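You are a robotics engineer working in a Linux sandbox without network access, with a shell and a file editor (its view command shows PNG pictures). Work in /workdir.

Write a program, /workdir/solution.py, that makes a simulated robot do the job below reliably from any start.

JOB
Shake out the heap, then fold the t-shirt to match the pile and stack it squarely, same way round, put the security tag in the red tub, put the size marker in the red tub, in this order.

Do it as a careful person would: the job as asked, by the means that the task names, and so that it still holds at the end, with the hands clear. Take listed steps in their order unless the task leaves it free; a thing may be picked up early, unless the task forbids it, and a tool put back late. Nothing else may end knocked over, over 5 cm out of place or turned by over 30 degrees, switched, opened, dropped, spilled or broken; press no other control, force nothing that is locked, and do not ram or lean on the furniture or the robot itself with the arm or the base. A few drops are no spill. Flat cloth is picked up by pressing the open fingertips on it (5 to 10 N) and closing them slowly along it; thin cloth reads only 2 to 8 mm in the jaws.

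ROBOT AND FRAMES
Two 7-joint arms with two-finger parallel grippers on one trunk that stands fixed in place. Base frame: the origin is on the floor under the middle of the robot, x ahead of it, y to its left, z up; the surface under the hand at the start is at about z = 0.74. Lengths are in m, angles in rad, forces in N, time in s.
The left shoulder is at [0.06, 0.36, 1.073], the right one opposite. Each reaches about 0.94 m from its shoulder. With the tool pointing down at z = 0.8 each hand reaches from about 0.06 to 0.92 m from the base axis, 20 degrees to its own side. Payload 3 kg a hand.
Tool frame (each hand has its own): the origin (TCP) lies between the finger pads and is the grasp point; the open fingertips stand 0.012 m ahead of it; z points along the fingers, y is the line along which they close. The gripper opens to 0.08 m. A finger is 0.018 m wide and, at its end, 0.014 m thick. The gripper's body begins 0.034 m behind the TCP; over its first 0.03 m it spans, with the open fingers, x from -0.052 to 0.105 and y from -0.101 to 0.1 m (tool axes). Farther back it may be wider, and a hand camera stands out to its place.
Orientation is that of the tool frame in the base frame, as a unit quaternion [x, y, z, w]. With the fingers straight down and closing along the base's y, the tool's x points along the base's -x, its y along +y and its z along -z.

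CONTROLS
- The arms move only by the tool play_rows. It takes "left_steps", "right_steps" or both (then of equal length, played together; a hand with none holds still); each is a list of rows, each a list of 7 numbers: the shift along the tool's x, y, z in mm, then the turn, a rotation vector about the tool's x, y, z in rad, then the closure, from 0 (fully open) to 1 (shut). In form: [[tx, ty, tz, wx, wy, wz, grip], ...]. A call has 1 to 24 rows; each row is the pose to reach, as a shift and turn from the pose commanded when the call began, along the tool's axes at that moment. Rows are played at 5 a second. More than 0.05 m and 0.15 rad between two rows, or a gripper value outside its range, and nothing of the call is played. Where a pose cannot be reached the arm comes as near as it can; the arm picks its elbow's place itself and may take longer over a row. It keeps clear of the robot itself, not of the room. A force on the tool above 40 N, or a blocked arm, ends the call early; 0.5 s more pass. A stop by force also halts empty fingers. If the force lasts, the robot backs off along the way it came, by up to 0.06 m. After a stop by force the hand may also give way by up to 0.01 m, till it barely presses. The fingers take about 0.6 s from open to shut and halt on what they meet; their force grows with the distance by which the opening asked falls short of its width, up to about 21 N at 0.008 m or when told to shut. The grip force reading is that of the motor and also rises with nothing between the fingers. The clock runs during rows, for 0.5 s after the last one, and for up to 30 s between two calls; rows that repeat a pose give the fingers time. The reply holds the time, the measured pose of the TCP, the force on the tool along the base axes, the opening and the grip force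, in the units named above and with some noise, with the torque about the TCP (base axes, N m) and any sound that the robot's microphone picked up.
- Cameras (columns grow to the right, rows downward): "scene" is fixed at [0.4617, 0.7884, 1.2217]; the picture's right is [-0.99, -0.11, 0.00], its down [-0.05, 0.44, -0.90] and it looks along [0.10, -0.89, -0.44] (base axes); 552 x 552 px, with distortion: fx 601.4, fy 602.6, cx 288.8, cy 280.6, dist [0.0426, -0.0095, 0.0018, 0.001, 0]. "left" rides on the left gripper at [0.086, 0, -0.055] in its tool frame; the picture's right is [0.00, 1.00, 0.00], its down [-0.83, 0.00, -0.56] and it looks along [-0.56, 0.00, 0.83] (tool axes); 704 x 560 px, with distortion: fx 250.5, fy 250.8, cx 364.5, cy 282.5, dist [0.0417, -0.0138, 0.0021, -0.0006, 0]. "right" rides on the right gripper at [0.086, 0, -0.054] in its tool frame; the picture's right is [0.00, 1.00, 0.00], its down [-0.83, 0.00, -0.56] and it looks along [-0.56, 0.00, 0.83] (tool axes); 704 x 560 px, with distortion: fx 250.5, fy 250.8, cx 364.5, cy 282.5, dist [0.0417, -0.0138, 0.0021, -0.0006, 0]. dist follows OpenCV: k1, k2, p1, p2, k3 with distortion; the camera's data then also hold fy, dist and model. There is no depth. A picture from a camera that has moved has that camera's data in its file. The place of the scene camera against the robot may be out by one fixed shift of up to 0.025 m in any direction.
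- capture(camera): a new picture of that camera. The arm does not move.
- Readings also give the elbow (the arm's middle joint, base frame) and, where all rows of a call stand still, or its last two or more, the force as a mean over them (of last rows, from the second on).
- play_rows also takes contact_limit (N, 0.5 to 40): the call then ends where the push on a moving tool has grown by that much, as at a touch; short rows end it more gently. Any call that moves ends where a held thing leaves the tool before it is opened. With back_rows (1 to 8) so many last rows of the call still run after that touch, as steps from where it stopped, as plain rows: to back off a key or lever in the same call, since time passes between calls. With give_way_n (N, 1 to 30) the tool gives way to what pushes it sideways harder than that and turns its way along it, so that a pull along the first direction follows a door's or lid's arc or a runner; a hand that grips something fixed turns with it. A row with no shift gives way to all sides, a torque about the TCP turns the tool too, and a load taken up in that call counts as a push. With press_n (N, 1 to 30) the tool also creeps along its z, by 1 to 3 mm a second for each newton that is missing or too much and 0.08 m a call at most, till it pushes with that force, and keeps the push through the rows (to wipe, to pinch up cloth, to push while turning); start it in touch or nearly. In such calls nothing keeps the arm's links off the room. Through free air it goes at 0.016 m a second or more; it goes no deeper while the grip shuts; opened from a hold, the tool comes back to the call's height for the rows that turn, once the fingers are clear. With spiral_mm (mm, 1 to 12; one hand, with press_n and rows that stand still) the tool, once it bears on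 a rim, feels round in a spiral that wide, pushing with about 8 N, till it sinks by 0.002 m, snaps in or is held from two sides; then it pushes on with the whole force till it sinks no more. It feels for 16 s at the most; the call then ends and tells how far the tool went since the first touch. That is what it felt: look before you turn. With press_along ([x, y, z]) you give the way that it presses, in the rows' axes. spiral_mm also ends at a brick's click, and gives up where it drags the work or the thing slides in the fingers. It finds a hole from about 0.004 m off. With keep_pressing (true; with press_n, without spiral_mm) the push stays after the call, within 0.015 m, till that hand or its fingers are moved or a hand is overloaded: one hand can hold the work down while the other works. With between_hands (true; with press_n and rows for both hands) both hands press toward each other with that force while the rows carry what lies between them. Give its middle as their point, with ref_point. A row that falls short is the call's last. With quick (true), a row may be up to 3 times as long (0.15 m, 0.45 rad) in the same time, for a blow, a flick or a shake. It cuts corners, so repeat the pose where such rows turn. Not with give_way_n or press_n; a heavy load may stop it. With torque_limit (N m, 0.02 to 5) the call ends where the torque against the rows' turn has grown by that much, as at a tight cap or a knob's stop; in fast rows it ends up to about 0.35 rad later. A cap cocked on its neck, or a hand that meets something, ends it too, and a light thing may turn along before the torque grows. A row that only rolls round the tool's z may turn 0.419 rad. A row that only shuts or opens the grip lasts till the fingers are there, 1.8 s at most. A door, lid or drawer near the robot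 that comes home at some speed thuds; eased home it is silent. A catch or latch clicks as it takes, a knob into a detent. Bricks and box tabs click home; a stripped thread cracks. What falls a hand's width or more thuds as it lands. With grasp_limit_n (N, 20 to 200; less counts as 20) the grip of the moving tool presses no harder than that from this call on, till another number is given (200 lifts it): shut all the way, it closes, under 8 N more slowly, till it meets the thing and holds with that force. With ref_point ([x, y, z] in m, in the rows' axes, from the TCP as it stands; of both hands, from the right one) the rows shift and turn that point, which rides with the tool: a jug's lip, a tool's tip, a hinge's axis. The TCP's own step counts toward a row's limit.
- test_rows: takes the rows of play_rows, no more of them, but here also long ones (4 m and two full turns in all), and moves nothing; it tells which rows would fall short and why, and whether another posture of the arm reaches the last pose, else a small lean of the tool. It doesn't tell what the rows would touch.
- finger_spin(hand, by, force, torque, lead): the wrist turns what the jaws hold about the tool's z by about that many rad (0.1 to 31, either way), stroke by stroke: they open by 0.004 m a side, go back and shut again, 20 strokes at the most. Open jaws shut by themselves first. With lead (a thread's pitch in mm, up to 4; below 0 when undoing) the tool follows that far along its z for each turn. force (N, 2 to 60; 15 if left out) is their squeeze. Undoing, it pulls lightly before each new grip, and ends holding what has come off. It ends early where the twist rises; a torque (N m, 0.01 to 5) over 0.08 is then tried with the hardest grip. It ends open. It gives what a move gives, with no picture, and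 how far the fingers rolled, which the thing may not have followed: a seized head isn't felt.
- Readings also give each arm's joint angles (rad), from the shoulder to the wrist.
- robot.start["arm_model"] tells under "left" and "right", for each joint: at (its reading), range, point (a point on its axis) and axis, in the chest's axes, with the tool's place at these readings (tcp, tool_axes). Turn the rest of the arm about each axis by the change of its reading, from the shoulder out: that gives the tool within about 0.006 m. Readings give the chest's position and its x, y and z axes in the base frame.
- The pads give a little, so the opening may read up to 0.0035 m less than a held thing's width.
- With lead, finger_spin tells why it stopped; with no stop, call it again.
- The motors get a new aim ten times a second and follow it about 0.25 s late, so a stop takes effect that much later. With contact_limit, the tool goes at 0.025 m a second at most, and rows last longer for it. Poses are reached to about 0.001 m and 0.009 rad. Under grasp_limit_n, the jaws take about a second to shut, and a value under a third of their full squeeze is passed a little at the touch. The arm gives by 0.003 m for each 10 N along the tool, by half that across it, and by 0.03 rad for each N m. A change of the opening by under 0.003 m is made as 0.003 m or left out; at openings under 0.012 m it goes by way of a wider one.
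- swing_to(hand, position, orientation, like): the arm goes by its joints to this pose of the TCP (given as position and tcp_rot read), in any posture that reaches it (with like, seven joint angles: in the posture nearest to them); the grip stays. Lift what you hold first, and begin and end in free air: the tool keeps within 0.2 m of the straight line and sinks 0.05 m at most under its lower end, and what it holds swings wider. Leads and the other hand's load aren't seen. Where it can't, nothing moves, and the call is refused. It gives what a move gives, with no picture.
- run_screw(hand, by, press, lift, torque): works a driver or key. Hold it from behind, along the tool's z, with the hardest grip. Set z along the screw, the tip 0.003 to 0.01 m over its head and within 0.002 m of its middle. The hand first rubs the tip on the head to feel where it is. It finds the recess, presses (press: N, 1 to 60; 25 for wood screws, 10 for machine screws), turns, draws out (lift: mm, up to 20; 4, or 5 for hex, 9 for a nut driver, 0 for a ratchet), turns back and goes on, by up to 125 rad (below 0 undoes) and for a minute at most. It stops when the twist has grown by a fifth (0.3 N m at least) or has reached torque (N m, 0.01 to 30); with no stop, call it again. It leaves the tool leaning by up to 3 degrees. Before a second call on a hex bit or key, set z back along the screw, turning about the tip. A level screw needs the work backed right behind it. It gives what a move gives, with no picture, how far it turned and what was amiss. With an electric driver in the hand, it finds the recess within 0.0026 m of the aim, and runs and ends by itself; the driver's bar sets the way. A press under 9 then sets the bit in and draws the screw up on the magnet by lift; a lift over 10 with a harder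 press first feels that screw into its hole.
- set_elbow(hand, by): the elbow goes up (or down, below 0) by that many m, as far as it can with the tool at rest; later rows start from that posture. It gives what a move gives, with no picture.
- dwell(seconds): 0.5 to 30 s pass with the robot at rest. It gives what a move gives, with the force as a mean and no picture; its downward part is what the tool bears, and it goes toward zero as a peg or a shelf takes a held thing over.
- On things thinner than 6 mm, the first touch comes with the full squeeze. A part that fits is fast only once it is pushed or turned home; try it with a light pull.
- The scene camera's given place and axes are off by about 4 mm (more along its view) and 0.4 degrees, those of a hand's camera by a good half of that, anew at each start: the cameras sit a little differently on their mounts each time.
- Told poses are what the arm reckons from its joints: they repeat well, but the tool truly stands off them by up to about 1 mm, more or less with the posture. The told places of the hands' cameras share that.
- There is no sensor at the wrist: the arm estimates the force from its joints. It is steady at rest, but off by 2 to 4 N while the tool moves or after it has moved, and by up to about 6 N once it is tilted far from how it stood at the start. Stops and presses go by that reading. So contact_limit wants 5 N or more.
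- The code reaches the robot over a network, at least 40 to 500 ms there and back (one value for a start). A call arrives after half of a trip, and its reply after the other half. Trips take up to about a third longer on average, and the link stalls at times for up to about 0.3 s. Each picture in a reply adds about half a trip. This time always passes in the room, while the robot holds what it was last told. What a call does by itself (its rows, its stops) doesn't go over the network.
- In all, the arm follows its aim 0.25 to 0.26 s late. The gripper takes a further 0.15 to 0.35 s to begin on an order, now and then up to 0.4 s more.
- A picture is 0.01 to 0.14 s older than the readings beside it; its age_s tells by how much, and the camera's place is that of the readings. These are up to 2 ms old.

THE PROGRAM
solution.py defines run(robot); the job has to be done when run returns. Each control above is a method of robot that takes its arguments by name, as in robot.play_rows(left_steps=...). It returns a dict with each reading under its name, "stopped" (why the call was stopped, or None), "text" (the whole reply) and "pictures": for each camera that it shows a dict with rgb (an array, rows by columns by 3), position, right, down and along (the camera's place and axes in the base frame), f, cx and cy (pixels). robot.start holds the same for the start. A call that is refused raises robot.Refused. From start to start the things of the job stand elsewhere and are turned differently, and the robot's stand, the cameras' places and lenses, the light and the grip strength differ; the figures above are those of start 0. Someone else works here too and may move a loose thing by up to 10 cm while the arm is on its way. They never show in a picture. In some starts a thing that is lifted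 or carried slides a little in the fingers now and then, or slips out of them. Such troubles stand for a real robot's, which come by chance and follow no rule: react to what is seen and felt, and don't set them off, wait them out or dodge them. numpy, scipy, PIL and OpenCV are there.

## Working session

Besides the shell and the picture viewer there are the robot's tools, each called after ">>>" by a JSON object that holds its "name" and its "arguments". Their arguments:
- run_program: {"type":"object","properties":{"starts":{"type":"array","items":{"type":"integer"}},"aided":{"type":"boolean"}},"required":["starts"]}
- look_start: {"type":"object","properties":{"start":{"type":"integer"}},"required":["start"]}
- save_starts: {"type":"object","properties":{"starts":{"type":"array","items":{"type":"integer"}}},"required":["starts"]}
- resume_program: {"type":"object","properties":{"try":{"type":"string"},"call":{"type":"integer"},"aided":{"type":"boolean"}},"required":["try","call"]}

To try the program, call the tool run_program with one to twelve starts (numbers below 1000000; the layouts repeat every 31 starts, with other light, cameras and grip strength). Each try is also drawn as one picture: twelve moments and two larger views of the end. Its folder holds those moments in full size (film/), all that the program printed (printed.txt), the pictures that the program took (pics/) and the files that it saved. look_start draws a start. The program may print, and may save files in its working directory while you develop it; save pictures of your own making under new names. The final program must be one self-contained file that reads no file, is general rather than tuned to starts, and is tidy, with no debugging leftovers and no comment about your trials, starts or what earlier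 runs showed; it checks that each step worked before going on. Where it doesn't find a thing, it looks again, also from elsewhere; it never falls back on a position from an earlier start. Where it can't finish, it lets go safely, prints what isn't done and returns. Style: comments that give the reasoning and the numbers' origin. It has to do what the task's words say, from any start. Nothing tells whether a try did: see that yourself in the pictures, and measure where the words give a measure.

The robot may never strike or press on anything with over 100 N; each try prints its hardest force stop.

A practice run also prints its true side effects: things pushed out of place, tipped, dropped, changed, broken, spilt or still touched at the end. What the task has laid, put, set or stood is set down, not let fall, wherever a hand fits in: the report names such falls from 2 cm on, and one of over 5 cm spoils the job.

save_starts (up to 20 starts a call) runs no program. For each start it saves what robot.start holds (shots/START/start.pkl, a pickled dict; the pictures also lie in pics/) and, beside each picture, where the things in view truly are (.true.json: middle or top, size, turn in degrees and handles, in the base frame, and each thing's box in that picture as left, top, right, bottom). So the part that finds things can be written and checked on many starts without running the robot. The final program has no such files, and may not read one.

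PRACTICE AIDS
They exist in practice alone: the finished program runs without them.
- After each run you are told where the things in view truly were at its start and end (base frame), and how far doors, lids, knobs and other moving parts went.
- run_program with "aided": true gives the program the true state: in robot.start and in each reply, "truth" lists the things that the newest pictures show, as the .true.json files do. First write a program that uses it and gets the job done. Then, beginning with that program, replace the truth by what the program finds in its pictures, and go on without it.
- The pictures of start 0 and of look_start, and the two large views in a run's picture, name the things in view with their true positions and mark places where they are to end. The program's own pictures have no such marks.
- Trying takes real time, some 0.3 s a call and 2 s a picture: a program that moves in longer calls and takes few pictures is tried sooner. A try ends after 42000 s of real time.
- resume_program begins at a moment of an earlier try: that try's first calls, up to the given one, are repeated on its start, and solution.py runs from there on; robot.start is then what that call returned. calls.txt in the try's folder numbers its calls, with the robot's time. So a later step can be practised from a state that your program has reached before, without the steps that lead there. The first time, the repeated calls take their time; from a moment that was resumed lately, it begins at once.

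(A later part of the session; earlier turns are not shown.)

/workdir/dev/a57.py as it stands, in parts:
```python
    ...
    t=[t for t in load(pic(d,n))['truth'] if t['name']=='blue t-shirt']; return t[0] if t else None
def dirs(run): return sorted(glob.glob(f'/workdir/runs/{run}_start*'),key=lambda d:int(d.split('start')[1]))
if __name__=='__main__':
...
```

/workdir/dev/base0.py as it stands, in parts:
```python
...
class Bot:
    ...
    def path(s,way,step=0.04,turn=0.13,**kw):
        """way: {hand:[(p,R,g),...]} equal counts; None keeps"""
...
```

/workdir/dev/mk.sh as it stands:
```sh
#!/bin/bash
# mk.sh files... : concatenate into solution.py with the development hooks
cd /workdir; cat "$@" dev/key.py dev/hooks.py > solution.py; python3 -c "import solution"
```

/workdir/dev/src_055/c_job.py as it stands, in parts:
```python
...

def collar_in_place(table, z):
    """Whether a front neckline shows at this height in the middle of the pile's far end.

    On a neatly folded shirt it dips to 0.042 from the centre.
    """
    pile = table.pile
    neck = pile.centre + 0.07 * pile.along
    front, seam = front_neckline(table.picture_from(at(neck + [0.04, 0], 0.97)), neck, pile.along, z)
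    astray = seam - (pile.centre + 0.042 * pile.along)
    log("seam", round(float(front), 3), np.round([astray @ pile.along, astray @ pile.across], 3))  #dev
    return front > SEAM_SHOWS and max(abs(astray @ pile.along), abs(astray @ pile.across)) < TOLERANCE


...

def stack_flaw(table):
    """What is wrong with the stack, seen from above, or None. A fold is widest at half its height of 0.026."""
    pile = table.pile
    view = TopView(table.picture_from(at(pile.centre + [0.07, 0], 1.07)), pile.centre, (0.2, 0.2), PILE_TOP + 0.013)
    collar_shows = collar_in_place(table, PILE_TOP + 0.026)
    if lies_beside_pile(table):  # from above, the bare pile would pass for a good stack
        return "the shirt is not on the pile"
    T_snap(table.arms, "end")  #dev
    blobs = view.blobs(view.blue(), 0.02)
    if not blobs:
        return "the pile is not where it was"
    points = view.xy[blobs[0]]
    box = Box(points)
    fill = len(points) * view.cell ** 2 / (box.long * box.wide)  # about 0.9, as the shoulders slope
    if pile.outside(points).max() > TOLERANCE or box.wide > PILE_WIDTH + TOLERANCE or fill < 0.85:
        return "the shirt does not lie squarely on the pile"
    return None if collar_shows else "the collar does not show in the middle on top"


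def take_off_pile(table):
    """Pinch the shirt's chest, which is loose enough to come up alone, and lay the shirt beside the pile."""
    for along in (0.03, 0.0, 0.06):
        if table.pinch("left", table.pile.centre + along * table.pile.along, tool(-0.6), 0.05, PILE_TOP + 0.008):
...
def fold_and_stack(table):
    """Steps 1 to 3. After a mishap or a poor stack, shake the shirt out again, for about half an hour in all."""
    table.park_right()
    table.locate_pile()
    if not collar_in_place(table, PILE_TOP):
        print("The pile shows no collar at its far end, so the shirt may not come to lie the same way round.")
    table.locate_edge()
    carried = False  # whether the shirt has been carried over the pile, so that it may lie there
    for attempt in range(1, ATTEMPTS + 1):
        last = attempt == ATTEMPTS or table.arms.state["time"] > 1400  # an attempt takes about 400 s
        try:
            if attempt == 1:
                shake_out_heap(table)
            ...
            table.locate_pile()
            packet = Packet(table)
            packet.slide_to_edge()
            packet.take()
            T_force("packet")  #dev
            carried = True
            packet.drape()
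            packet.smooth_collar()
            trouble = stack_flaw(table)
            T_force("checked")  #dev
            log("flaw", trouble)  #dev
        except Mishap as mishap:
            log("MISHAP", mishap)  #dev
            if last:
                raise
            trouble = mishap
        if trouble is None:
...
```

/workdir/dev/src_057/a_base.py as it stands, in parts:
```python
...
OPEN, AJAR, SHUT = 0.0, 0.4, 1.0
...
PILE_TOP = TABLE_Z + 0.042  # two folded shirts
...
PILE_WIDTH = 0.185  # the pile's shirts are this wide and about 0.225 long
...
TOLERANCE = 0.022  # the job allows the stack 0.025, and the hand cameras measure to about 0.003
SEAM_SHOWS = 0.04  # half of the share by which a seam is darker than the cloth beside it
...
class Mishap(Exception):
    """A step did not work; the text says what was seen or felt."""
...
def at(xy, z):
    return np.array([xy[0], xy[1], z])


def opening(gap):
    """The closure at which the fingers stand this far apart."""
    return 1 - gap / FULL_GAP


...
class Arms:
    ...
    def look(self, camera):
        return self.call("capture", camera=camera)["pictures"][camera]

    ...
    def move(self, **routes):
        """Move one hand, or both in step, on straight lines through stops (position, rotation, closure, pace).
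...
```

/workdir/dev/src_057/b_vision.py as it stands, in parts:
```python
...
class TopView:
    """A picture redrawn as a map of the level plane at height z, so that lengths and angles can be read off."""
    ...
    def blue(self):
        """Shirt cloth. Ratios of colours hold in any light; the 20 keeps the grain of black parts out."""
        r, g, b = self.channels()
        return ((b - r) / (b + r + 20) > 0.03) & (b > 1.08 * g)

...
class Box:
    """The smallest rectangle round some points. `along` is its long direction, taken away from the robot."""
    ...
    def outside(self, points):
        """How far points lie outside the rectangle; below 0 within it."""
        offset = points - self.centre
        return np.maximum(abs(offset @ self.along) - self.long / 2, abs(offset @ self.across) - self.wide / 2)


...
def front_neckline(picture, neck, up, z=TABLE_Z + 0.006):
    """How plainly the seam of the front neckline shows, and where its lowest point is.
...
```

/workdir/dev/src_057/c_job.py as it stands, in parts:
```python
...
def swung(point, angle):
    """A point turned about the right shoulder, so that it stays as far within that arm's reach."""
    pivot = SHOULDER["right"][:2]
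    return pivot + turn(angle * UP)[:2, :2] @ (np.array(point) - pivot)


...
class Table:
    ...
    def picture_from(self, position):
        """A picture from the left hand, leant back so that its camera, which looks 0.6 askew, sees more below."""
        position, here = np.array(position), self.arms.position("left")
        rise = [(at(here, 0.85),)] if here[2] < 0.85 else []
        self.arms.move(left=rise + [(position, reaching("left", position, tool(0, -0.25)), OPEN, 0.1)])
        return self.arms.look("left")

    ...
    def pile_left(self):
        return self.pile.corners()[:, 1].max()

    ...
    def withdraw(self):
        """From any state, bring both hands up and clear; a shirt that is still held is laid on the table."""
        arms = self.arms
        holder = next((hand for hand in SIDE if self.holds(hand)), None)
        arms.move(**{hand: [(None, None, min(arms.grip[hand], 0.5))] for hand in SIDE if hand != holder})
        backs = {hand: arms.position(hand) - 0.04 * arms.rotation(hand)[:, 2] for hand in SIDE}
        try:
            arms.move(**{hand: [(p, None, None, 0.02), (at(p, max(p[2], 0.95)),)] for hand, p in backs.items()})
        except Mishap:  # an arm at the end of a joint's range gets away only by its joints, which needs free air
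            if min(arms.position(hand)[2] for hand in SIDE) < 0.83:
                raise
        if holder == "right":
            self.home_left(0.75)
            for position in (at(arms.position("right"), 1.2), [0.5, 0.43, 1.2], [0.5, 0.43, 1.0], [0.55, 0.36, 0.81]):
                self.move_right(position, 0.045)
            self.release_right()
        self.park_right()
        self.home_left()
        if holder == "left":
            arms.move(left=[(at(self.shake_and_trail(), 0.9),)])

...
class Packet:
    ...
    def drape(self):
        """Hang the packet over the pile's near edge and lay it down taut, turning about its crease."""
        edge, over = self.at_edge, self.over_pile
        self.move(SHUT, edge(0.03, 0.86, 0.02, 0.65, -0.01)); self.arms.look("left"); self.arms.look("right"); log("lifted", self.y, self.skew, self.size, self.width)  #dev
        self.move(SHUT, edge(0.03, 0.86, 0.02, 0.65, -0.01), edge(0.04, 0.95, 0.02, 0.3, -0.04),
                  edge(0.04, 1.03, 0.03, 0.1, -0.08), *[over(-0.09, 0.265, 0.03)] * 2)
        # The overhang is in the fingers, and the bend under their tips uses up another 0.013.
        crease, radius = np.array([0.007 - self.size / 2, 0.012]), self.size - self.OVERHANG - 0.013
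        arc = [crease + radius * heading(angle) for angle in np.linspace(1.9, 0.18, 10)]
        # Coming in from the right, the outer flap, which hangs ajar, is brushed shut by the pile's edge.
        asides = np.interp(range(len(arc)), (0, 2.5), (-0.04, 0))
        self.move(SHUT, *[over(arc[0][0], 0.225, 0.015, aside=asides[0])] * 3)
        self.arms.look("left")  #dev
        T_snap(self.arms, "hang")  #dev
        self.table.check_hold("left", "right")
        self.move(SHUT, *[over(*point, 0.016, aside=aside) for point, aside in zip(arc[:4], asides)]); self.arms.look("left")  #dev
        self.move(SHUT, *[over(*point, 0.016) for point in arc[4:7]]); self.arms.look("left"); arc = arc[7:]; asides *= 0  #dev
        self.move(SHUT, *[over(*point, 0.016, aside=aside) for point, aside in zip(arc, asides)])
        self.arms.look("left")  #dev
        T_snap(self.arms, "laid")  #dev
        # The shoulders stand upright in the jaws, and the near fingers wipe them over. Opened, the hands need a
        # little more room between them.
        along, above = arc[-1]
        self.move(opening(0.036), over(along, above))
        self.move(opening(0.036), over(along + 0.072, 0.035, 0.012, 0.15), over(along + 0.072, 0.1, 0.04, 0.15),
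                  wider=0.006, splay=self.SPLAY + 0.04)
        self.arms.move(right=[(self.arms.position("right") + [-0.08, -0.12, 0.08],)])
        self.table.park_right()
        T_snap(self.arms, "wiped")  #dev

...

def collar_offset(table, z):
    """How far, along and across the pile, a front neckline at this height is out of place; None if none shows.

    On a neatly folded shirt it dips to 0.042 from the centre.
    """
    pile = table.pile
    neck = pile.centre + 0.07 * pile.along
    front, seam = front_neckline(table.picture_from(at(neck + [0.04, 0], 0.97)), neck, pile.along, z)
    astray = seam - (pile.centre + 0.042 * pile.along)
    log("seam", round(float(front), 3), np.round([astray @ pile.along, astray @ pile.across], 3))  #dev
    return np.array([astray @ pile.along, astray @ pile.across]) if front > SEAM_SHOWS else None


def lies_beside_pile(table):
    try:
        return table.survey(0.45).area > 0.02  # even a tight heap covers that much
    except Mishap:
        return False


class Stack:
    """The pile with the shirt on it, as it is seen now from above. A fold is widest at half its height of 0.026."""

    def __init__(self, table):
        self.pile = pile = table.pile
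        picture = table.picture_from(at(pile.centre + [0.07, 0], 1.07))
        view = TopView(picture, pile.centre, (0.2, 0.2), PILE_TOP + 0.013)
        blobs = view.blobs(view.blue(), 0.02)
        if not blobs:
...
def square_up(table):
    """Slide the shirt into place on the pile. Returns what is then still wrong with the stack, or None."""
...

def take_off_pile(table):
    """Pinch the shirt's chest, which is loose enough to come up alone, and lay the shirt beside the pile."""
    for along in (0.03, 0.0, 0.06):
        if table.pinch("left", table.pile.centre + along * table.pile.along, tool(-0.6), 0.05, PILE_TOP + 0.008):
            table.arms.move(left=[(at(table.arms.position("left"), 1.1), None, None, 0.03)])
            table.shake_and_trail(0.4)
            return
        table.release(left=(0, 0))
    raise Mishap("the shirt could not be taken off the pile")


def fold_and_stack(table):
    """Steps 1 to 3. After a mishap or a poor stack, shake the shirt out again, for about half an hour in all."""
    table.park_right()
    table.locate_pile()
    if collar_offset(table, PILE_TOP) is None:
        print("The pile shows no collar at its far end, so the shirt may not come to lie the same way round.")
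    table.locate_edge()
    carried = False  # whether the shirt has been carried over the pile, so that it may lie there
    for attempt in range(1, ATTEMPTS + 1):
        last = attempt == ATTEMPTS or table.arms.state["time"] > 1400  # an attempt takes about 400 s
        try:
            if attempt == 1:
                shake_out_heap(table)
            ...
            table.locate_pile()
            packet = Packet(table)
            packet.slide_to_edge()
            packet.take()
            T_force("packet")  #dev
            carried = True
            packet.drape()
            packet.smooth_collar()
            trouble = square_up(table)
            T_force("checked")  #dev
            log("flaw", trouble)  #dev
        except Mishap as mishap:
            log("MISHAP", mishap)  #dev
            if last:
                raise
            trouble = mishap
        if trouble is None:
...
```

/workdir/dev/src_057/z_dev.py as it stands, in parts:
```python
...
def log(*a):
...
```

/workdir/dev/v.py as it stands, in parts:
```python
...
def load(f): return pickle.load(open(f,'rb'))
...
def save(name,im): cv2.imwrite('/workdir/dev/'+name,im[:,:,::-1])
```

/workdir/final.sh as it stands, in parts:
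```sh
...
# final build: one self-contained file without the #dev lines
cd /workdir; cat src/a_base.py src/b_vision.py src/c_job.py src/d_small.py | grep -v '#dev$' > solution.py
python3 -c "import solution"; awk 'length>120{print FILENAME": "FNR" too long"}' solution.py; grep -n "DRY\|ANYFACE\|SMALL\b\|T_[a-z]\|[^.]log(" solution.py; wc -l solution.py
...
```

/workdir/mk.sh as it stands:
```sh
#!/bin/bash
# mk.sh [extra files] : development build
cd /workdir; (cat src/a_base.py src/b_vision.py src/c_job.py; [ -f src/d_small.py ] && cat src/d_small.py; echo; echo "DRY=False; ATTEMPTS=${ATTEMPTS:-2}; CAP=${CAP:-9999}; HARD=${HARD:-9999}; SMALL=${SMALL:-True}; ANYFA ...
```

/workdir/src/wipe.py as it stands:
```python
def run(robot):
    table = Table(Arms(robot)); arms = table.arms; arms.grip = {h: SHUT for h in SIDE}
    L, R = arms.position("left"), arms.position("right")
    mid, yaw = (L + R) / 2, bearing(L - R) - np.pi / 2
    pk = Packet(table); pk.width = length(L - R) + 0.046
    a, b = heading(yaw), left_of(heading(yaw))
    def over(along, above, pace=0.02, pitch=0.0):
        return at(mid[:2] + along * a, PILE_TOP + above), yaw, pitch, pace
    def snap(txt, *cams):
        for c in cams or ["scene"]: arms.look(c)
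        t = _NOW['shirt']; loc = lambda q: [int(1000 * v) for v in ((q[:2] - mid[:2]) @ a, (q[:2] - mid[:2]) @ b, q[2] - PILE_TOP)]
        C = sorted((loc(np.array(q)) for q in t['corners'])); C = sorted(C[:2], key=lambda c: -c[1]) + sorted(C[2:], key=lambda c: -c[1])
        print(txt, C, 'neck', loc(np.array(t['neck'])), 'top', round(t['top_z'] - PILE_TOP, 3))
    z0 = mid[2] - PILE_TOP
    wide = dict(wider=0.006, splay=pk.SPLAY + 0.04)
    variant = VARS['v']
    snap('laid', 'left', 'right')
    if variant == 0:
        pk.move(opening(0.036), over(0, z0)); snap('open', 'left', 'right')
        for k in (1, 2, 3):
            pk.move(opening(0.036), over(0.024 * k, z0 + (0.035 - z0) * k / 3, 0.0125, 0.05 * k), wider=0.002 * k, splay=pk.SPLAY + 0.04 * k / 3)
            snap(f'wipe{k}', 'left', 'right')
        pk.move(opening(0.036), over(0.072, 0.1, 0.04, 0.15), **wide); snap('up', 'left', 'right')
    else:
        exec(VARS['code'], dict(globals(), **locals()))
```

>>> {"name": "resume_program", "arguments": {"try": "057_start231", "call": 110, "aided": true}}

```text
start 231: the program ran to its end; ended at 230 s after 17 calls; force stops 0; side effects: none; picture: runs/058_start231/film.png
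truly, at the start (base frame, m): blue t-shirt middle [0.669, 0.293, 0.77], its own corners (two of the hem, then the upper outer ends) [[0.598, 0.285, 0.742], [0.653, 0.291, 0.741], [0.705, 0.191, 0.741], [0.609, 0.368, 0.741]], the middle of its top edge [0.756, 0.266, 0.744], 20% lying open; security tag middle [0.482, -0.199, 0.749], turned 93.0 degrees; red tub top [0.655, -0.248, 0.743], turned -81.0 degrees; size marker middle [0.552, -0.274, 0.75], turned 7.0 degrees; folded blue t-shirt middle [0.582, -0.05, 0.771], turned -85.0 degrees; folded blue t-shirt middle [0.594, -0.042, 0.75], turned -87.0 degrees; rim block pack middle [0.545, -0.599, 0.802], turned -85.0 degrees; lint sheet pack middle [0.615, -0.599, 0.807], turned -86.0 degrees; display hook middle [0.735, -0.54, 0.807], turned -90.0 degrees; red tub middle [0.655, -0.248, 0.762], turned -81.0 degrees; clothes basket middle [0.885, -0.124, 0.765], turned -83.0 degrees; lint sheet pack middle [0.545, -0.682, 0.807], turned -86.0 degrees; display hook middle [0.735, -0.6, 0.807], turned -90.0 degrees; rim block pack middle [0.615, -0.682, 0.802], turned -94.0 degrees; display hook middle [0.735, -0.66, 0.807], turned -90.0 degrees
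truly, at the end (base frame, m): blue t-shirt middle [0.575, -0.059, 0.794], its own corners (two of the hem, then the upper outer ends) [[0.663, -0.008, 0.783], [0.651, -0.093, 0.786], [0.596, -0.023, 0.796], [0.607, -0.063, 0.783]], the middle of its top edge [0.682, -0.042, 0.783], 28% lying open; security tag middle [0.482, -0.199, 0.749], turned 91.0 degrees; red tub top [0.655, -0.248, 0.743], turned -81.0 degrees; size marker middle [0.552, -0.274, 0.75], turned 7.0 degrees; folded blue t-shirt middle [0.582, -0.05, 0.771], turned -85.0 degrees; folded blue t-shirt middle [0.594, -0.042, 0.75], turned -87.0 degrees; red tub middle [0.655, -0.248, 0.762], turned -81.0 degrees; clothes basket middle [0.885, -0.124, 0.765], turned -83.0 degrees; display hook middle [0.735, -0.54, 0.807], turned -90.0 degrees
laid [[-152, 86, 5], [-143, -102, 7], [7, 91, 18], [3, -91, 26]] neck [-15, 1, 28] top 0.05
open [[-153, 86, 3], [-144, -101, 8], [12, 89, 29], [15, -83, 49]] neck [-2, 0, 31] top 0.064
wipe1 [[-153, 86, 4], [-144, -102, 7], [35, 98, 18], [43, -81, 31]] neck [39, 3, 27] top 0.05
wipe2 [[-153, 84, 9], [-132, -109, 6], [38, 103, 4], [62, -83, 17]] neck [60, 7, 1] top 0.036
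wipe3 [[-153, 84, 9], [-132, -109, 7], [38, 104, 4], [63, -87, 9]] neck [60, 8, 1] top 0.03
up [[-153, 84, 9], [-132, -109, 7], [38, 104, 4], [63, -87, 12]] neck [60, 8, 1] top 0.03
```

```bash
cd /workdir/dev; cat > w.py <<'E'
from a57 import *
rows=[]
for name in sys.argv[1:]:
  d='/workdir/runs/'+name
  for cam in('left','right'):
    r=[]
    for f in sorted(glob.glob(f'{d}/p*_{cam}.pkl'))[:5]:
        p=load(f); im=cv2.resize(p['rgb'][130:500,180:550],(370,370)); im=(255*(im/255.)**0.6).astype(np.uint8); cv2.putText(im,name[:3]+f.split('/')[-1][:9],(3,14),0,0.5,(255,0,0),1); r.append(im)
    while len(r)<5: r.append(np.zeros((370,370,3),np.uint8))
    rows.append(np.hstack(r))
save('o.png',np.vstack(rows))
E
python3 w.py 058_start231
```

```text
(no output)
```

View /workdir/dev/o.png

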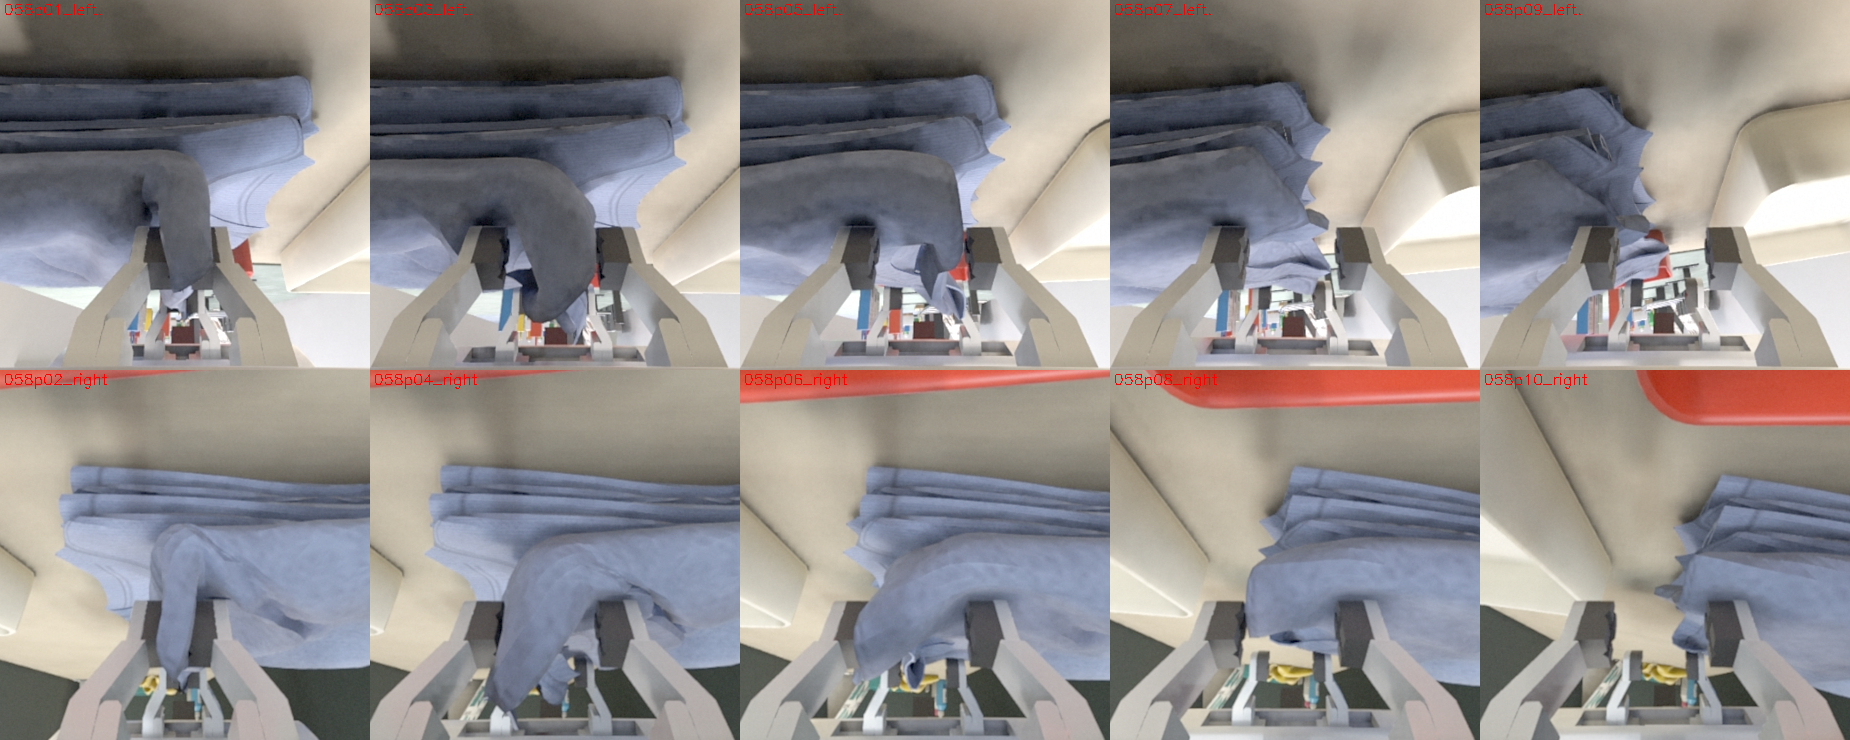

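```bash
cd /workdir; python3 - <<'E'
s=open('src/wipe.py').read()
s=s.replace("""    snap('laid', 'left', 'right')
""","").replace("""        exec(VARS['code'], dict(globals(), **locals()))
""","""        gap, path = VARS['gap'], VARS['path']
        pk.move(opening(gap), over(0, z0))
        pk.move(opening(gap), *[over(x, z, 0.012, 0.15 * x / 0.072) for x, z in path], over(path[-1][0], 0.1, 0.04, 0.15), **wide)
        snap('up', 'left', 'right')
""")
open('src/wipe.py','w').write(s)
E
VARS="v=1,gap=0.036,path=[(0.072,0.035)]" ./mk.sh src/wipe.py
```

```text
(no output)
```

>>> {"name": "resume_program", "arguments": {"try": "057_start231", "call": 110, "aided": true}}

```text
start 231: the program ran to its end; ended at 227 s after 4 calls; force stops 0; side effects: none; picture: runs/059_start231/film.png
truly, at the start (base frame, m): blue t-shirt middle [0.669, 0.293, 0.77], its own corners (two of the hem, then the upper outer ends) [[0.598, 0.285, 0.742], [0.653, 0.291, 0.741], [0.705, 0.191, 0.741], [0.609, 0.368, 0.741]], the middle of its top edge [0.756, 0.266, 0.744], 20% lying open; security tag middle [0.482, -0.199, 0.749], turned 93.0 degrees; red tub top [0.655, -0.248, 0.743], turned -81.0 degrees; size marker middle [0.552, -0.274, 0.75], turned 7.0 degrees; folded blue t-shirt middle [0.582, -0.05, 0.771], turned -85.0 degrees; folded blue t-shirt middle [0.594, -0.042, 0.75], turned -87.0 degrees; rim block pack middle [0.545, -0.599, 0.802], turned -85.0 degrees; lint sheet pack middle [0.615, -0.599, 0.807], turned -86.0 degrees; display hook middle [0.735, -0.54, 0.807], turned -90.0 degrees; red tub middle [0.655, -0.248, 0.762], turned -81.0 degrees; clothes basket middle [0.885, -0.124, 0.765], turned -83.0 degrees; lint sheet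 pack middle [0.545, -0.682, 0.807], turned -86.0 degrees; display hook middle [0.735, -0.6, 0.807], turned -90.0 degrees; rim block pack middle [0.615, -0.682, 0.802], turned -94.0 degrees; display hook middle [0.735, -0.66, 0.807], turned -90.0 degrees
truly, at the end (base frame, m): blue t-shirt middle [0.571, -0.058, 0.794], its own corners (two of the hem, then the upper outer ends) [[0.663, -0.009, 0.783], [0.646, -0.095, 0.786], [0.595, -0.023, 0.796], [0.606, -0.063, 0.783]], the middle of its top edge [0.678, -0.046, 0.783], 28% lying open; security tag middle [0.482, -0.199, 0.749], turned 91.0 degrees; red tub top [0.655, -0.248, 0.743], turned -81.0 degrees; size marker middle [0.552, -0.274, 0.75], turned 7.0 degrees; folded blue t-shirt middle [0.582, -0.05, 0.771], turned -85.0 degrees; folded blue t-shirt middle [0.594, -0.042, 0.75], turned -87.0 degrees; red tub middle [0.655, -0.248, 0.762], turned -81.0 degrees; clothes basket middle [0.885, -0.124, 0.765], turned -83.0 degrees; display hook middle [0.735, -0.54, 0.807], turned -90.0 degrees
up [[-153, 85, 6], [-140, -103, 8], [38, 103, 6], [55, -90, 13]] neck [56, 4, 1] top 0.031
```

```bash
cd /workdir; VARS="v=1,gap=0.036,path=[(0.02,0.046),(0.072,0.044)]" ./mk.sh src/wipe.py
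```

```text
(no output)
```

>>> {"name": "resume_program", "arguments": {"try": "057_start231", "call": 110, "aided": true}}

```text
start 231: the program ran to its end; ended at 227 s after 4 calls; force stops 0; side effects: none; picture: runs/060_start231/film.png
truly, at the start (base frame, m): blue t-shirt middle [0.669, 0.293, 0.77], its own corners (two of the hem, then the upper outer ends) [[0.598, 0.285, 0.742], [0.653, 0.291, 0.741], [0.705, 0.191, 0.741], [0.609, 0.368, 0.741]], the middle of its top edge [0.756, 0.266, 0.744], 20% lying open; security tag middle [0.482, -0.199, 0.749], turned 93.0 degrees; red tub top [0.655, -0.248, 0.743], turned -81.0 degrees; size marker middle [0.552, -0.274, 0.75], turned 7.0 degrees; folded blue t-shirt middle [0.582, -0.05, 0.771], turned -85.0 degrees; folded blue t-shirt middle [0.594, -0.042, 0.75], turned -87.0 degrees; rim block pack middle [0.545, -0.599, 0.802], turned -85.0 degrees; lint sheet pack middle [0.615, -0.599, 0.807], turned -86.0 degrees; display hook middle [0.735, -0.54, 0.807], turned -90.0 degrees; red tub middle [0.655, -0.248, 0.762], turned -81.0 degrees; clothes basket middle [0.885, -0.124, 0.765], turned -83.0 degrees; lint sheet pack middle [0.545, -0.682, 0.807], turned -86.0 degrees; display hook middle [0.735, -0.6, 0.807], turned -90.0 degrees; rim block pack middle [0.615, -0.682, 0.802], turned -94.0 degrees; display hook middle [0.735, -0.66, 0.807], turned -90.0 degrees
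truly, at the end (base frame, m): blue t-shirt middle [0.568, -0.057, 0.795], its own corners (two of the hem, then the upper outer ends) [[0.662, -0.007, 0.783], [0.644, -0.097, 0.786], [0.595, -0.023, 0.796], [0.606, -0.063, 0.783]], the middle of its top edge [0.669, -0.047, 0.783], 27% lying open; security tag middle [0.482, -0.199, 0.749], turned 91.0 degrees; red tub top [0.655, -0.248, 0.743], turned -81.0 degrees; size marker middle [0.552, -0.274, 0.75], turned 7.0 degrees; folded blue t-shirt middle [0.582, -0.05, 0.771], turned -85.0 degrees; folded blue t-shirt middle [0.594, -0.042, 0.75], turned -87.0 degrees; red tub middle [0.655, -0.248, 0.762], turned -81.0 degrees; clothes basket middle [0.885, -0.124, 0.765], turned -83.0 degrees; display hook middle [0.735, -0.54, 0.807], turned -90.0 degrees
up [[-153, 86, 3], [-144, -101, 7], [35, 100, 17], [42, -91, 27]] neck [47, 4, 1] top 0.033
```

```bash
cd /workdir; sed -n '/^10[89] /,/^113 /p' runs/057_start231/moves.txt | cut -c1-260; cut -c1-260 runs/059_start231/moves.txt; VARS="v=1,gap=0.036,path=[(0.02,0.034),(0.072,0.032)]" ./mk.sh src/wipe.py
```

```text
108 223.0 {} | l n6 [0.6172, 0.0134, 0.8205] gap 0.0074 F [2.7, -2.3, 1.2] q [-2.297, -0.667, 2.806, 1.868, 0.923, 0.613, -1.67] | r n6 [0.6264, -0.1221, 0.8198] gap 0.0058 F [0.5, 2.6, 3.2] q [0.185, 0.565, 0.178, 2.012, 0.501, 0.531, -1.731]
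111 224.6 {} | l n1 [0.6168, 0.0144, 0.8181] gap 0.0362 F [2.5, -1.8, 0.4] q [-2.299, -0.67, 2.808, 1.869, 0.927, 0.613, -1.684] | r n1 [0.6263, -0.122, 0.8186] gap 0.0358 F [0.5, 1.6, 0.8] q [0.185, 0.569, 0.178, 2.011, 0.497, 0.534, -1.738]
112 226.9 {} | l n9 [0.6878, 0.0235, 0.8824] gap 0.0362 F [2.2, -1.0, -0.6] q [-2.096, -0.759, 2.459, 1.719, 1.141, 0.747, -1.808] | r n9 [0.6975, -0.1184, 0.8819] gap 0.0358 F [0.7, 2.1, 1.1] q [0.157, 0.565, 0.185, 1.859, 0.483, 0.543, -1.761]
113 228.5 {} | r n4 [0.617, -0.2384, 0.9616] gap 0.0358 F [-0.5, 2.6, 1.2] q [-0.035, 0.157, 0.192, 2.229, 0.581, 0.66, -1.965]
1 224.6 {} | l n1 [0.6171, 0.0137, 0.8192] gap 0.0362 F [2.2, -2.2, 0.3] q [-2.299, -0.668, 2.806, 1.868, 0.925, 0.614, -1.681] | r n1 [0.6262, -0.122, 0.8196] gap 0.0358 F [0.3, 1.7, 1.0] q [0.185, 0.567, 0.178, 2.011, 0.497, 0.536, -1.737]
2 227.1 {} | l n9 [0.6886, 0.022, 0.8824] gap 0.0362 F [1.7, -0.5, -0.6] q [-2.098, -0.761, 2.464, 1.716, 1.143, 0.742, -1.808] | r n9 [0.6978, -0.1194, 0.8822] gap 0.0358 F [0.9, 2.1, 0.8] q [0.155, 0.565, 0.185, 1.859, 0.485, 0.541, -1.761]
```

>>> {"name": "resume_program", "arguments": {"try": "057_start231", "call": 110, "aided": true}}

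```text
start 231: the program ran to its end; ended at 227 s after 4 calls; force stops 0; side effects: none; picture: runs/061_start231/film.png
truly, at the start (base frame, m): blue t-shirt middle [0.669, 0.293, 0.77], its own corners (two of the hem, then the upper outer ends) [[0.598, 0.285, 0.742], [0.653, 0.291, 0.741], [0.705, 0.191, 0.741], [0.609, 0.368, 0.741]], the middle of its top edge [0.756, 0.266, 0.744], 20% lying open; security tag middle [0.482, -0.199, 0.749], turned 93.0 degrees; red tub top [0.655, -0.248, 0.743], turned -81.0 degrees; size marker middle [0.552, -0.274, 0.75], turned 7.0 degrees; folded blue t-shirt middle [0.582, -0.05, 0.771], turned -85.0 degrees; folded blue t-shirt middle [0.594, -0.042, 0.75], turned -87.0 degrees; rim block pack middle [0.545, -0.599, 0.802], turned -85.0 degrees; lint sheet pack middle [0.615, -0.599, 0.807], turned -86.0 degrees; display hook middle [0.735, -0.54, 0.807], turned -90.0 degrees; red tub middle [0.655, -0.248, 0.762], turned -81.0 degrees; clothes basket middle [0.885, -0.124, 0.765], turned -83.0 degrees; lint sheet pack middle [0.545, -0.682, 0.807], turned -86.0 degrees; display hook middle [0.735, -0.6, 0.807], turned -90.0 degrees; rim block pack middle [0.615, -0.682, 0.802], turned -94.0 degrees; display hook middle [0.735, -0.66, 0.807], turned -90.0 degrees
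truly, at the end (base frame, m): blue t-shirt middle [0.594, -0.067, 0.793], its own corners (two of the hem, then the upper outer ends) [[0.663, -0.008, 0.783], [0.679, -0.088, 0.786], [0.609, -0.028, 0.794], [0.607, -0.063, 0.782]], the middle of its top edge [0.699, -0.037, 0.778], 29% lying open; security tag middle [0.482, -0.199, 0.749], turned 91.0 degrees; red tub top [0.655, -0.248, 0.743], turned -81.0 degrees; size marker middle [0.552, -0.274, 0.75], turned 7.0 degrees; folded blue t-shirt middle [0.582, -0.05, 0.771], turned -85.0 degrees; folded blue t-shirt middle [0.594, -0.042, 0.75], turned -87.0 degrees; red tub middle [0.655, -0.248, 0.762], turned -81.0 degrees; clothes basket middle [0.885, -0.124, 0.765], turned -83.0 degrees; display hook middle [0.735, -0.54, 0.807], turned -90.0 degrees
up [[-150, 65, 18], [-92, -128, -4], [38, 104, 3], [98, -75, 16]] neck [78, 12, -3] top 0.031
```

```bash
cd /workdir; VARS="v=1,gap=0.036,path=[(0.012,0.041),(0.072,0.038)]" ./mk.sh src/wipe.py
```

```text
(no output)
```

>>> {"name": "resume_program", "arguments": {"try": "057_start231", "call": 110, "aided": true}}

```text
start 231: the program ran to its end; ended at 227 s after 4 calls; force stops 0; side effects: none; picture: runs/062_start231/film.png
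truly, at the start (base frame, m): blue t-shirt middle [0.669, 0.293, 0.77], its own corners (two of the hem, then the upper outer ends) [[0.598, 0.285, 0.742], [0.653, 0.291, 0.741], [0.705, 0.191, 0.741], [0.609, 0.368, 0.741]], the middle of its top edge [0.756, 0.266, 0.744], 20% lying open; security tag middle [0.482, -0.199, 0.749], turned 93.0 degrees; red tub top [0.655, -0.248, 0.743], turned -81.0 degrees; size marker middle [0.552, -0.274, 0.75], turned 7.0 degrees; folded blue t-shirt middle [0.582, -0.05, 0.771], turned -85.0 degrees; folded blue t-shirt middle [0.594, -0.042, 0.75], turned -87.0 degrees; rim block pack middle [0.545, -0.599, 0.802], turned -85.0 degrees; lint sheet pack middle [0.615, -0.599, 0.807], turned -86.0 degrees; display hook middle [0.735, -0.54, 0.807], turned -90.0 degrees; red tub middle [0.655, -0.248, 0.762], turned -81.0 degrees; clothes basket middle [0.885, -0.124, 0.765], turned -83.0 degrees; lint sheet pack middle [0.545, -0.682, 0.807], turned -86.0 degrees; display hook middle [0.735, -0.6, 0.807], turned -90.0 degrees; rim block pack middle [0.615, -0.682, 0.802], turned -94.0 degrees; display hook middle [0.735, -0.66, 0.807], turned -90.0 degrees
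truly, at the end (base frame, m): blue t-shirt middle [0.569, -0.057, 0.794], its own corners (two of the hem, then the upper outer ends) [[0.662, -0.008, 0.783], [0.645, -0.096, 0.786], [0.595, -0.023, 0.796], [0.606, -0.063, 0.783]], the middle of its top edge [0.673, -0.047, 0.783], 27% lying open; security tag middle [0.482, -0.199, 0.749], turned 91.0 degrees; red tub top [0.655, -0.248, 0.743], turned -81.0 degrees; size marker middle [0.552, -0.274, 0.75], turned 7.0 degrees; folded blue t-shirt middle [0.582, -0.05, 0.771], turned -85.0 degrees; folded blue t-shirt middle [0.594, -0.042, 0.75], turned -87.0 degrees; red tub middle [0.655, -0.248, 0.762], turned -81.0 degrees; clothes basket middle [0.885, -0.124, 0.765], turned -83.0 degrees; display hook middle [0.735, -0.54, 0.807], turned -90.0 degrees
up [[-153, 86, 4], [-144, -101, 7], [37, 101, 10], [48, -92, 20]] neck [51, 3, 1] top 0.032
```

```bash
cd /workdir; VARS="v=1,gap=0.036,path=[(0.012,0.043),(0.072,0.038)]" ./mk.sh src/wipe.py
```

```text
(no output)
```

>>> {"name": "resume_program", "arguments": {"try": "057_start229", "call": 111, "aided": true}}

```text
start 229: the program ran to its end; ended at 240 s after 4 calls; force stops 0; side effects: none; picture: runs/063_start229/film.png
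truly, at the start (base frame, m): blue t-shirt middle [0.668, 0.393, 0.77], its own corners (two of the hem, then the upper outer ends) [[0.598, 0.385, 0.742], [0.653, 0.391, 0.741], [0.705, 0.291, 0.741], [0.609, 0.468, 0.741]], the middle of its top edge [0.755, 0.366, 0.744], 20% lying open; security tag middle [0.481, -0.128, 0.749], turned -18.0 degrees; red tub top [0.643, -0.15, 0.743], turned -79.0 degrees; size marker middle [0.53, -0.204, 0.75], turned -53.0 degrees; folded blue t-shirt middle [0.569, 0.121, 0.771], turned -91.0 degrees; folded blue t-shirt middle [0.579, 0.123, 0.75], turned -94.0 degrees; red tub middle [0.643, -0.15, 0.762], turned -79.0 degrees; rim block pack middle [0.545, -0.499, 0.802], turned -85.0 degrees; lint sheet pack middle [0.615, -0.499, 0.807], turned -86.0 degrees; display hook middle [0.735, -0.44, 0.807], turned -90.0 degrees; clothes basket middle [0.874, 0.017, 0.765], turned -85.0 degrees; lint sheet pack middle [0.545, -0.582, 0.807], turned -85.0 degrees
truly, at the end (base frame, m): blue t-shirt middle [0.564, 0.119, 0.794], its own corners (two of the hem, then the upper outer ends) [[0.67, 0.214, 0.772], [0.643, 0.081, 0.791], [0.606, 0.141, 0.791], [0.609, 0.182, 0.785]], the middle of its top edge [0.667, 0.113, 0.783], 29% lying open; security tag middle [0.481, -0.128, 0.749], turned -18.0 degrees; size marker middle [0.53, -0.204, 0.75], turned -53.0 degrees; folded blue t-shirt middle [0.569, 0.121, 0.771], turned -91.0 degrees; folded blue t-shirt middle [0.579, 0.123, 0.75], turned -94.0 degrees; red tub middle [0.643, -0.15, 0.762], turned -79.0 degrees; clothes basket middle [0.874, 0.017, 0.765], turned -85.0 degrees
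up [[-146, 93, 14], [-148, -97, 12], [57, 97, -10], [53, -99, 18]] neck [56, -3, 1] top 0.033
```

```bash
cd /workdir; python3 - <<'E'
s=open('src/c_job.py').read()
a=s.index('class Stack:'); b=s.index('def take_off_pile')
s=s[:a]+'''def stack_flaw(table):
    """What is wrong with the stack as it is seen from above, or None."""
    if lies_beside_pile(table):  # from above, the bare pile would pass for a good stack
        raise Mishap("the shirt is not on the pile")
    pile = table.pile
    # The folded shirt is 0.026 high, and widest at half of that.
    view = TopView(table.picture_from(at(pile.centre + [0.07, 0], 1.07)), pile.centre, (0.2, 0.2), PILE_TOP + 0.013)
    blobs = view.blobs(view.blue(), 0.02)
    if not blobs:
        raise Mishap("the pile is not where it was")
    points = view.xy[blobs[0]]
    box = Box(points)
    fill = len(points) * view.cell ** 2 / (box.long * box.wide)  # 0.9 for a neat shirt, as its shoulders slope
    log("stack", None, round(box.long, 3), round(box.wide, 3), round(fill, 2))  #dev
    if max(pile.outside(points).max(), box.wide - PILE_WIDTH) > TOLERANCE or fill < 0.85:
        return "the shirt does not lie squarely on the pile"
    if not collar_in_place(table, PILE_TOP + 0.026):
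        return "the collar does not show in the middle on top"
    return None


'''+s[b:]
a=s.index('def collar_offset'); b=s.index('def lies_beside_pile')
s=s[:a]+'''def collar_in_place(table, z):
    """Whether a front neckline shows at this height where a neat shirt has it: dipping to 0.042 from the centre."""
    pile = table.pile
    neck = pile.centre + 0.07 * pile.along
    front, seam = front_neckline(table.picture_from(at(neck + [0.04, 0], 0.97)), neck, pile.along, z)
    astray = seam - (pile.centre + 0.042 * pile.along)
    log("seam", round(float(front), 3), np.round([astray @ pile.along, astray @ pile.across], 3))  #dev
    return front > SEAM_SHOWS and max(abs(astray @ pile.along), abs(astray @ pile.across)) < TOLERANCE


'''+s[b:]
s=s.replace("if collar_offset(table, PILE_TOP) is None:","if not collar_in_place(table, PILE_TOP):").replace("trouble = square_up(table)","trouble = stack_flaw(table)")
for l in ['''        self.move(SHUT, edge(0.03, 0.86, 0.02, 0.65, -0.01)); self.arms.look("left"); self.arms.look("right"); log("lifted", self.y, self.skew, self.size, self.width)  #dev\n''',
'''        self.move(SHUT, *[over(*point, 0.016, aside=aside) for point, aside in zip(arc[:4], asides)]); self.arms.look("left")  #dev\n''',
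'''        self.move(SHUT, *[over(*point, 0.016) for point in arc[4:7]]); self.arms.look("left"); arc = arc[7:]; asides *= 0  #dev\n''']:
    assert l in s; s=s.replace(l,'')
old=s[s.index("        # The shoulders stand upright in the jaws"):s.index("        self.arms.move(right=[(self.arms.position(\"right\") + [-0.08")]
s=s.replace(old,'''        # The shoulders stand upright in the jaws, and the near fingers wipe them over. Their tips only graze the
        # packet, which is 0.03 high there; lower, they would drag it along. Opened, the hands need more room.
        along, above = arc[-1]
        self.move(opening(0.036), over(along, above))
        self.move(opening(0.036), over(along + 0.012, 0.043, 0.014, 0.03), over(along + 0.072, 0.037, 0.012, 0.15),
                  over(along + 0.072, 0.1, 0.04, 0.15), wider=0.006, splay=self.SPLAY + 0.04)
''')
s=s.replace("np.array([0.007 - self.size / 2, 0.012])","np.array([0.008 - self.size / 2, 0.012])")
old='''            for position in (at(arms.position("right"), 1.2), [0.5, 0.43, 1.2], [0.5, 0.43, 1.0], [0.55, 0.36, 0.81]):
'''
assert old in s
s=s.replace(old,'''            # It comes down at the end of that arm's reach, as far from the table's edge as the pile allows.
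            spot = swung([0.5, 0.43], np.interp(self.pile_left(), (0.23, 0.3), (-0.13, 0)))
            for position in (at(arms.position("right"), 1.2), at(spot, 1.2), at(spot, 1.0), [0.55, 0.36, 0.81]):
''')
open('src/c_job.py','w').write(s)
E
sed -n '/def drape/,/def smooth_collar/p' src/c_job.py; cat src/dry.py src/dry3.py; diff dev/src_055/c_job.py src/c_job.py | head -150
```

```text
    def drape(self):
        """Hang the packet over the pile's near edge and lay it down taut, turning about its crease."""
        edge, over = self.at_edge, self.over_pile
        self.move(SHUT, edge(0.03, 0.86, 0.02, 0.65, -0.01), edge(0.04, 0.95, 0.02, 0.3, -0.04),
                  edge(0.04, 1.03, 0.03, 0.1, -0.08), *[over(-0.09, 0.265, 0.03)] * 2)
        # The overhang is in the fingers, and the bend under their tips uses up another 0.013.
        crease, radius = np.array([0.008 - self.size / 2, 0.012]), self.size - self.OVERHANG - 0.013
        arc = [crease + radius * heading(angle) for angle in np.linspace(1.9, 0.18, 10)]
        # Coming in from the right, the outer flap, which hangs ajar, is brushed shut by the pile's edge.
        asides = np.interp(range(len(arc)), (0, 2.5), (-0.04, 0))
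        self.move(SHUT, *[over(arc[0][0], 0.225, 0.015, aside=asides[0])] * 3)
        self.arms.look("left")  #dev
        T_snap(self.arms, "hang")  #dev
        self.table.check_hold("left", "right")
        self.move(SHUT, *[over(*point, 0.016, aside=aside) for point, aside in zip(arc, asides)])
        self.arms.look("left")  #dev
        T_snap(self.arms, "laid")  #dev
        # The shoulders stand upright in the jaws, and the near fingers wipe them over. Their tips only graze the
        # packet, which is 0.03 high there; lower, they would drag it along. Opened, the hands need more room.
        along, above = arc[-1]
        self.move(opening(0.036), over(along, above))
        self.move(opening(0.036), over(along + 0.012, 0.043, 0.014, 0.03), over(along + 0.072, 0.037, 0.012, 0.15),
                  over(along + 0.072, 0.1, 0.04, 0.15), wider=0.006, splay=self.SPLAY + 0.04)
        self.arms.move(right=[(self.arms.position("right") + [-0.08, -0.12, 0.08],)])
        self.table.park_right()
        T_snap(self.arms, "wiped")  #dev

    def smooth_collar(self):
DRY=True; ATTEMPTS=8
def run(robot):
    global DRY
    t=Table(Arms(robot)); a=t.arms
    def step(name,f,*x):
        try: r=f(*x); log('ok',name,r); return True
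        except Mishap as m: log('FAIL',name,m)
    t.park_right(); t.locate_pile(); t.locate_edge()
    p=Packet(t); p.y={0:0.447,13:0.441,27:0.476,7:0.476}[_NOW["start"]]; p.skew=np.random.choice([-0.07,0.07]); p.size=0.228; p.width=float(np.random.choice([0.17,0.2])); log('y',round(p.y,3),p.skew,p.width)
    step('take',p.take) and step('drape',p.drape) and step('collar',p.smooth_collar) and step('flaw',stack_flaw,t)
    globals()['lies_beside_pile']=lambda t:False; step('flaw',stack_flaw,t); step('collar',collar_in_place,t,PILE_TOP); t.picture_from([0.58,0.65,1.15])
    DRY=False
    step('tag',SmallThing(t,TAG,find_tag).put_in_tub); step('marker',SmallThing(t,MARKER,find_marker).put_in_tub); step('withdraw',t.withdraw)
DRY=True; ATTEMPTS=8
def run(robot):
    t=Table(Arms(robot)); a=t.arms
    def step(name,f,*x):
        try: r=f(*x); log('ok',name,r); return True
        except Mishap as m: log('FAIL',name,m)
    t.park_right(); t.locate_pile(); t.locate_edge()
    p=Packet(t); p.y=0.46; p.skew=np.random.choice([-0.07,0.07]); p.size=0.228; p.width=0.17; log('y',round(p.y,3),p.skew,p.width)
    globals()['lies_beside_pile']=lambda t:False
    step('take',p.take) and step('drape',p.drape) and step('collar',p.smooth_collar) and step('flaw',square_up,t)
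156,157c156,157
<                 if length(from_right) < 0.2:
<                     raise Mishap("the place to pinch is too near the other hand")
---
>                 if length(from_right) < 0.2 or from_right[1] < 0.12:
>                     raise Mishap("the place to pinch is not clear to the left of the other hand")
234c234,236
<             for position in (at(arms.position("right"), 1.2), [0.5, 0.43, 1.2], [0.5, 0.43, 1.0], [0.55, 0.36, 0.81]):
---
>             # It comes down at the end of that arm's reach, as far from the table's edge as the pile allows.
>             spot = swung([0.5, 0.43], np.interp(self.pile_left(), (0.23, 0.3), (-0.13, 0)))
>             for position in (at(arms.position("right"), 1.2), at(spot, 1.2), at(spot, 1.0), [0.55, 0.36, 0.81]):
524c526
<     half = PACKET_HALF - 0.006  # a fold bulges out that far beyond its line
---
>     half = PACKET_HALF - 0.008  # a fold bulges out that far beyond its line
531c533
<         used = np.interp(depth + half, (0.183, 0.197), (0.028, 0.047))
---
>         used = np.interp(depth + half, (0.185, 0.215), (0.028, 0.047))
604c606
<     def over_pile(self, along, above, pace=0.02, pitch=0.0):
---
>     def over_pile(self, along, above, pace=0.02, pitch=0.0, aside=0.0):
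607c609,610
<         xy = pile.centre + along * pile.along - np.interp(self.width, (0.17, 0.182), (0.003, 0.008)) * pile.across
---
>         aside -= np.interp(self.width, (0.17, 0.182), (0.002, 0.005))
>         xy = pile.centre + along * pile.along + aside * pile.across
660c663
<         crease, radius = np.array([0.007 - self.size / 2, 0.012]), self.size - self.OVERHANG - 0.013
---
>         crease, radius = np.array([0.008 - self.size / 2, 0.012]), self.size - self.OVERHANG - 0.013
662c665,668
<         self.move(SHUT, *[over(arc[0][0], 0.225, 0.015)] * 3)
---
>         # Coming in from the right, the outer flap, which hangs ajar, is brushed shut by the pile's edge.
>         asides = np.interp(range(len(arc)), (0, 2.5), (-0.04, 0))
>         self.move(SHUT, *[over(arc[0][0], 0.225, 0.015, aside=asides[0])] * 3)
>         self.arms.look("left")  #dev
665c671,672
<         self.move(SHUT, *[over(*point, 0.016) for point in arc])
---
>         self.move(SHUT, *[over(*point, 0.016, aside=aside) for point, aside in zip(arc, asides)])
>         self.arms.look("left")  #dev
667,668c674,675
<         # The shoulders stand upright in the jaws, and the near fingers wipe them over. Opened, the hands need a
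<         # little more room between them.
---
>         # The shoulders stand upright in the jaws, and the near fingers wipe them over. Their tips only graze the
>         # packet, which is 0.03 high there; lower, they would drag it along. Opened, the hands need more room.
671,672c678,679
<         self.move(opening(0.036), over(along + 0.072, 0.035, 0.012, 0.15), over(along + 0.072, 0.1, 0.04, 0.15),
<                   wider=0.006, splay=self.SPLAY + 0.04)
---
>         self.move(opening(0.036), over(along + 0.012, 0.043, 0.014, 0.03), over(along + 0.072, 0.037, 0.012, 0.15),
>                   over(along + 0.072, 0.1, 0.04, 0.15), wider=0.006, splay=self.SPLAY + 0.04)
686,689c693
<     """Whether a front neckline shows at this height in the middle of the pile's far end.
< 
<     On a neatly folded shirt it dips to 0.042 from the centre.
<     """
---
>     """Whether a front neckline shows at this height where a neat shirt has it: dipping to 0.042 from the centre."""
706c710,712
<     """What is wrong with the stack, seen from above, or None. A fold is widest at half its height of 0.026."""
---
>     """What is wrong with the stack as it is seen from above, or None."""
>     if lies_beside_pile(table):  # from above, the bare pile would pass for a good stack
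>         raise Mishap("the shirt is not on the pile")
707a714
>     # The folded shirt is 0.026 high, and widest at half of that.
709,712d715
<     collar_shows = collar_in_place(table, PILE_TOP + 0.026)
<     if lies_beside_pile(table):  # from above, the bare pile would pass for a good stack
<         return "the shirt is not on the pile"
<     T_snap(table.arms, "end")  #dev
715c718
<         return "the pile is not where it was"
---
>         raise Mishap("the pile is not where it was")
718,719c721,723
<     fill = len(points) * view.cell ** 2 / (box.long * box.wide)  # about 0.9, as the shoulders slope
<     if pile.outside(points).max() > TOLERANCE or box.wide > PILE_WIDTH + TOLERANCE or fill < 0.85:
---
>     fill = len(points) * view.cell ** 2 / (box.long * box.wide)  # 0.9 for a neat shirt, as its shoulders slope
>     log("stack", None, round(box.long, 3), round(box.wide, 3), round(fill, 2))  #dev
>     if max(pile.outside(points).max(), box.wide - PILE_WIDTH) > TOLERANCE or fill < 0.85:
721c725,727
<     return None if collar_shows else "the collar does not show in the middle on top"
---
>     if not collar_in_place(table, PILE_TOP + 0.026):
>         return "the collar does not show in the middle on top"
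>     return None
```

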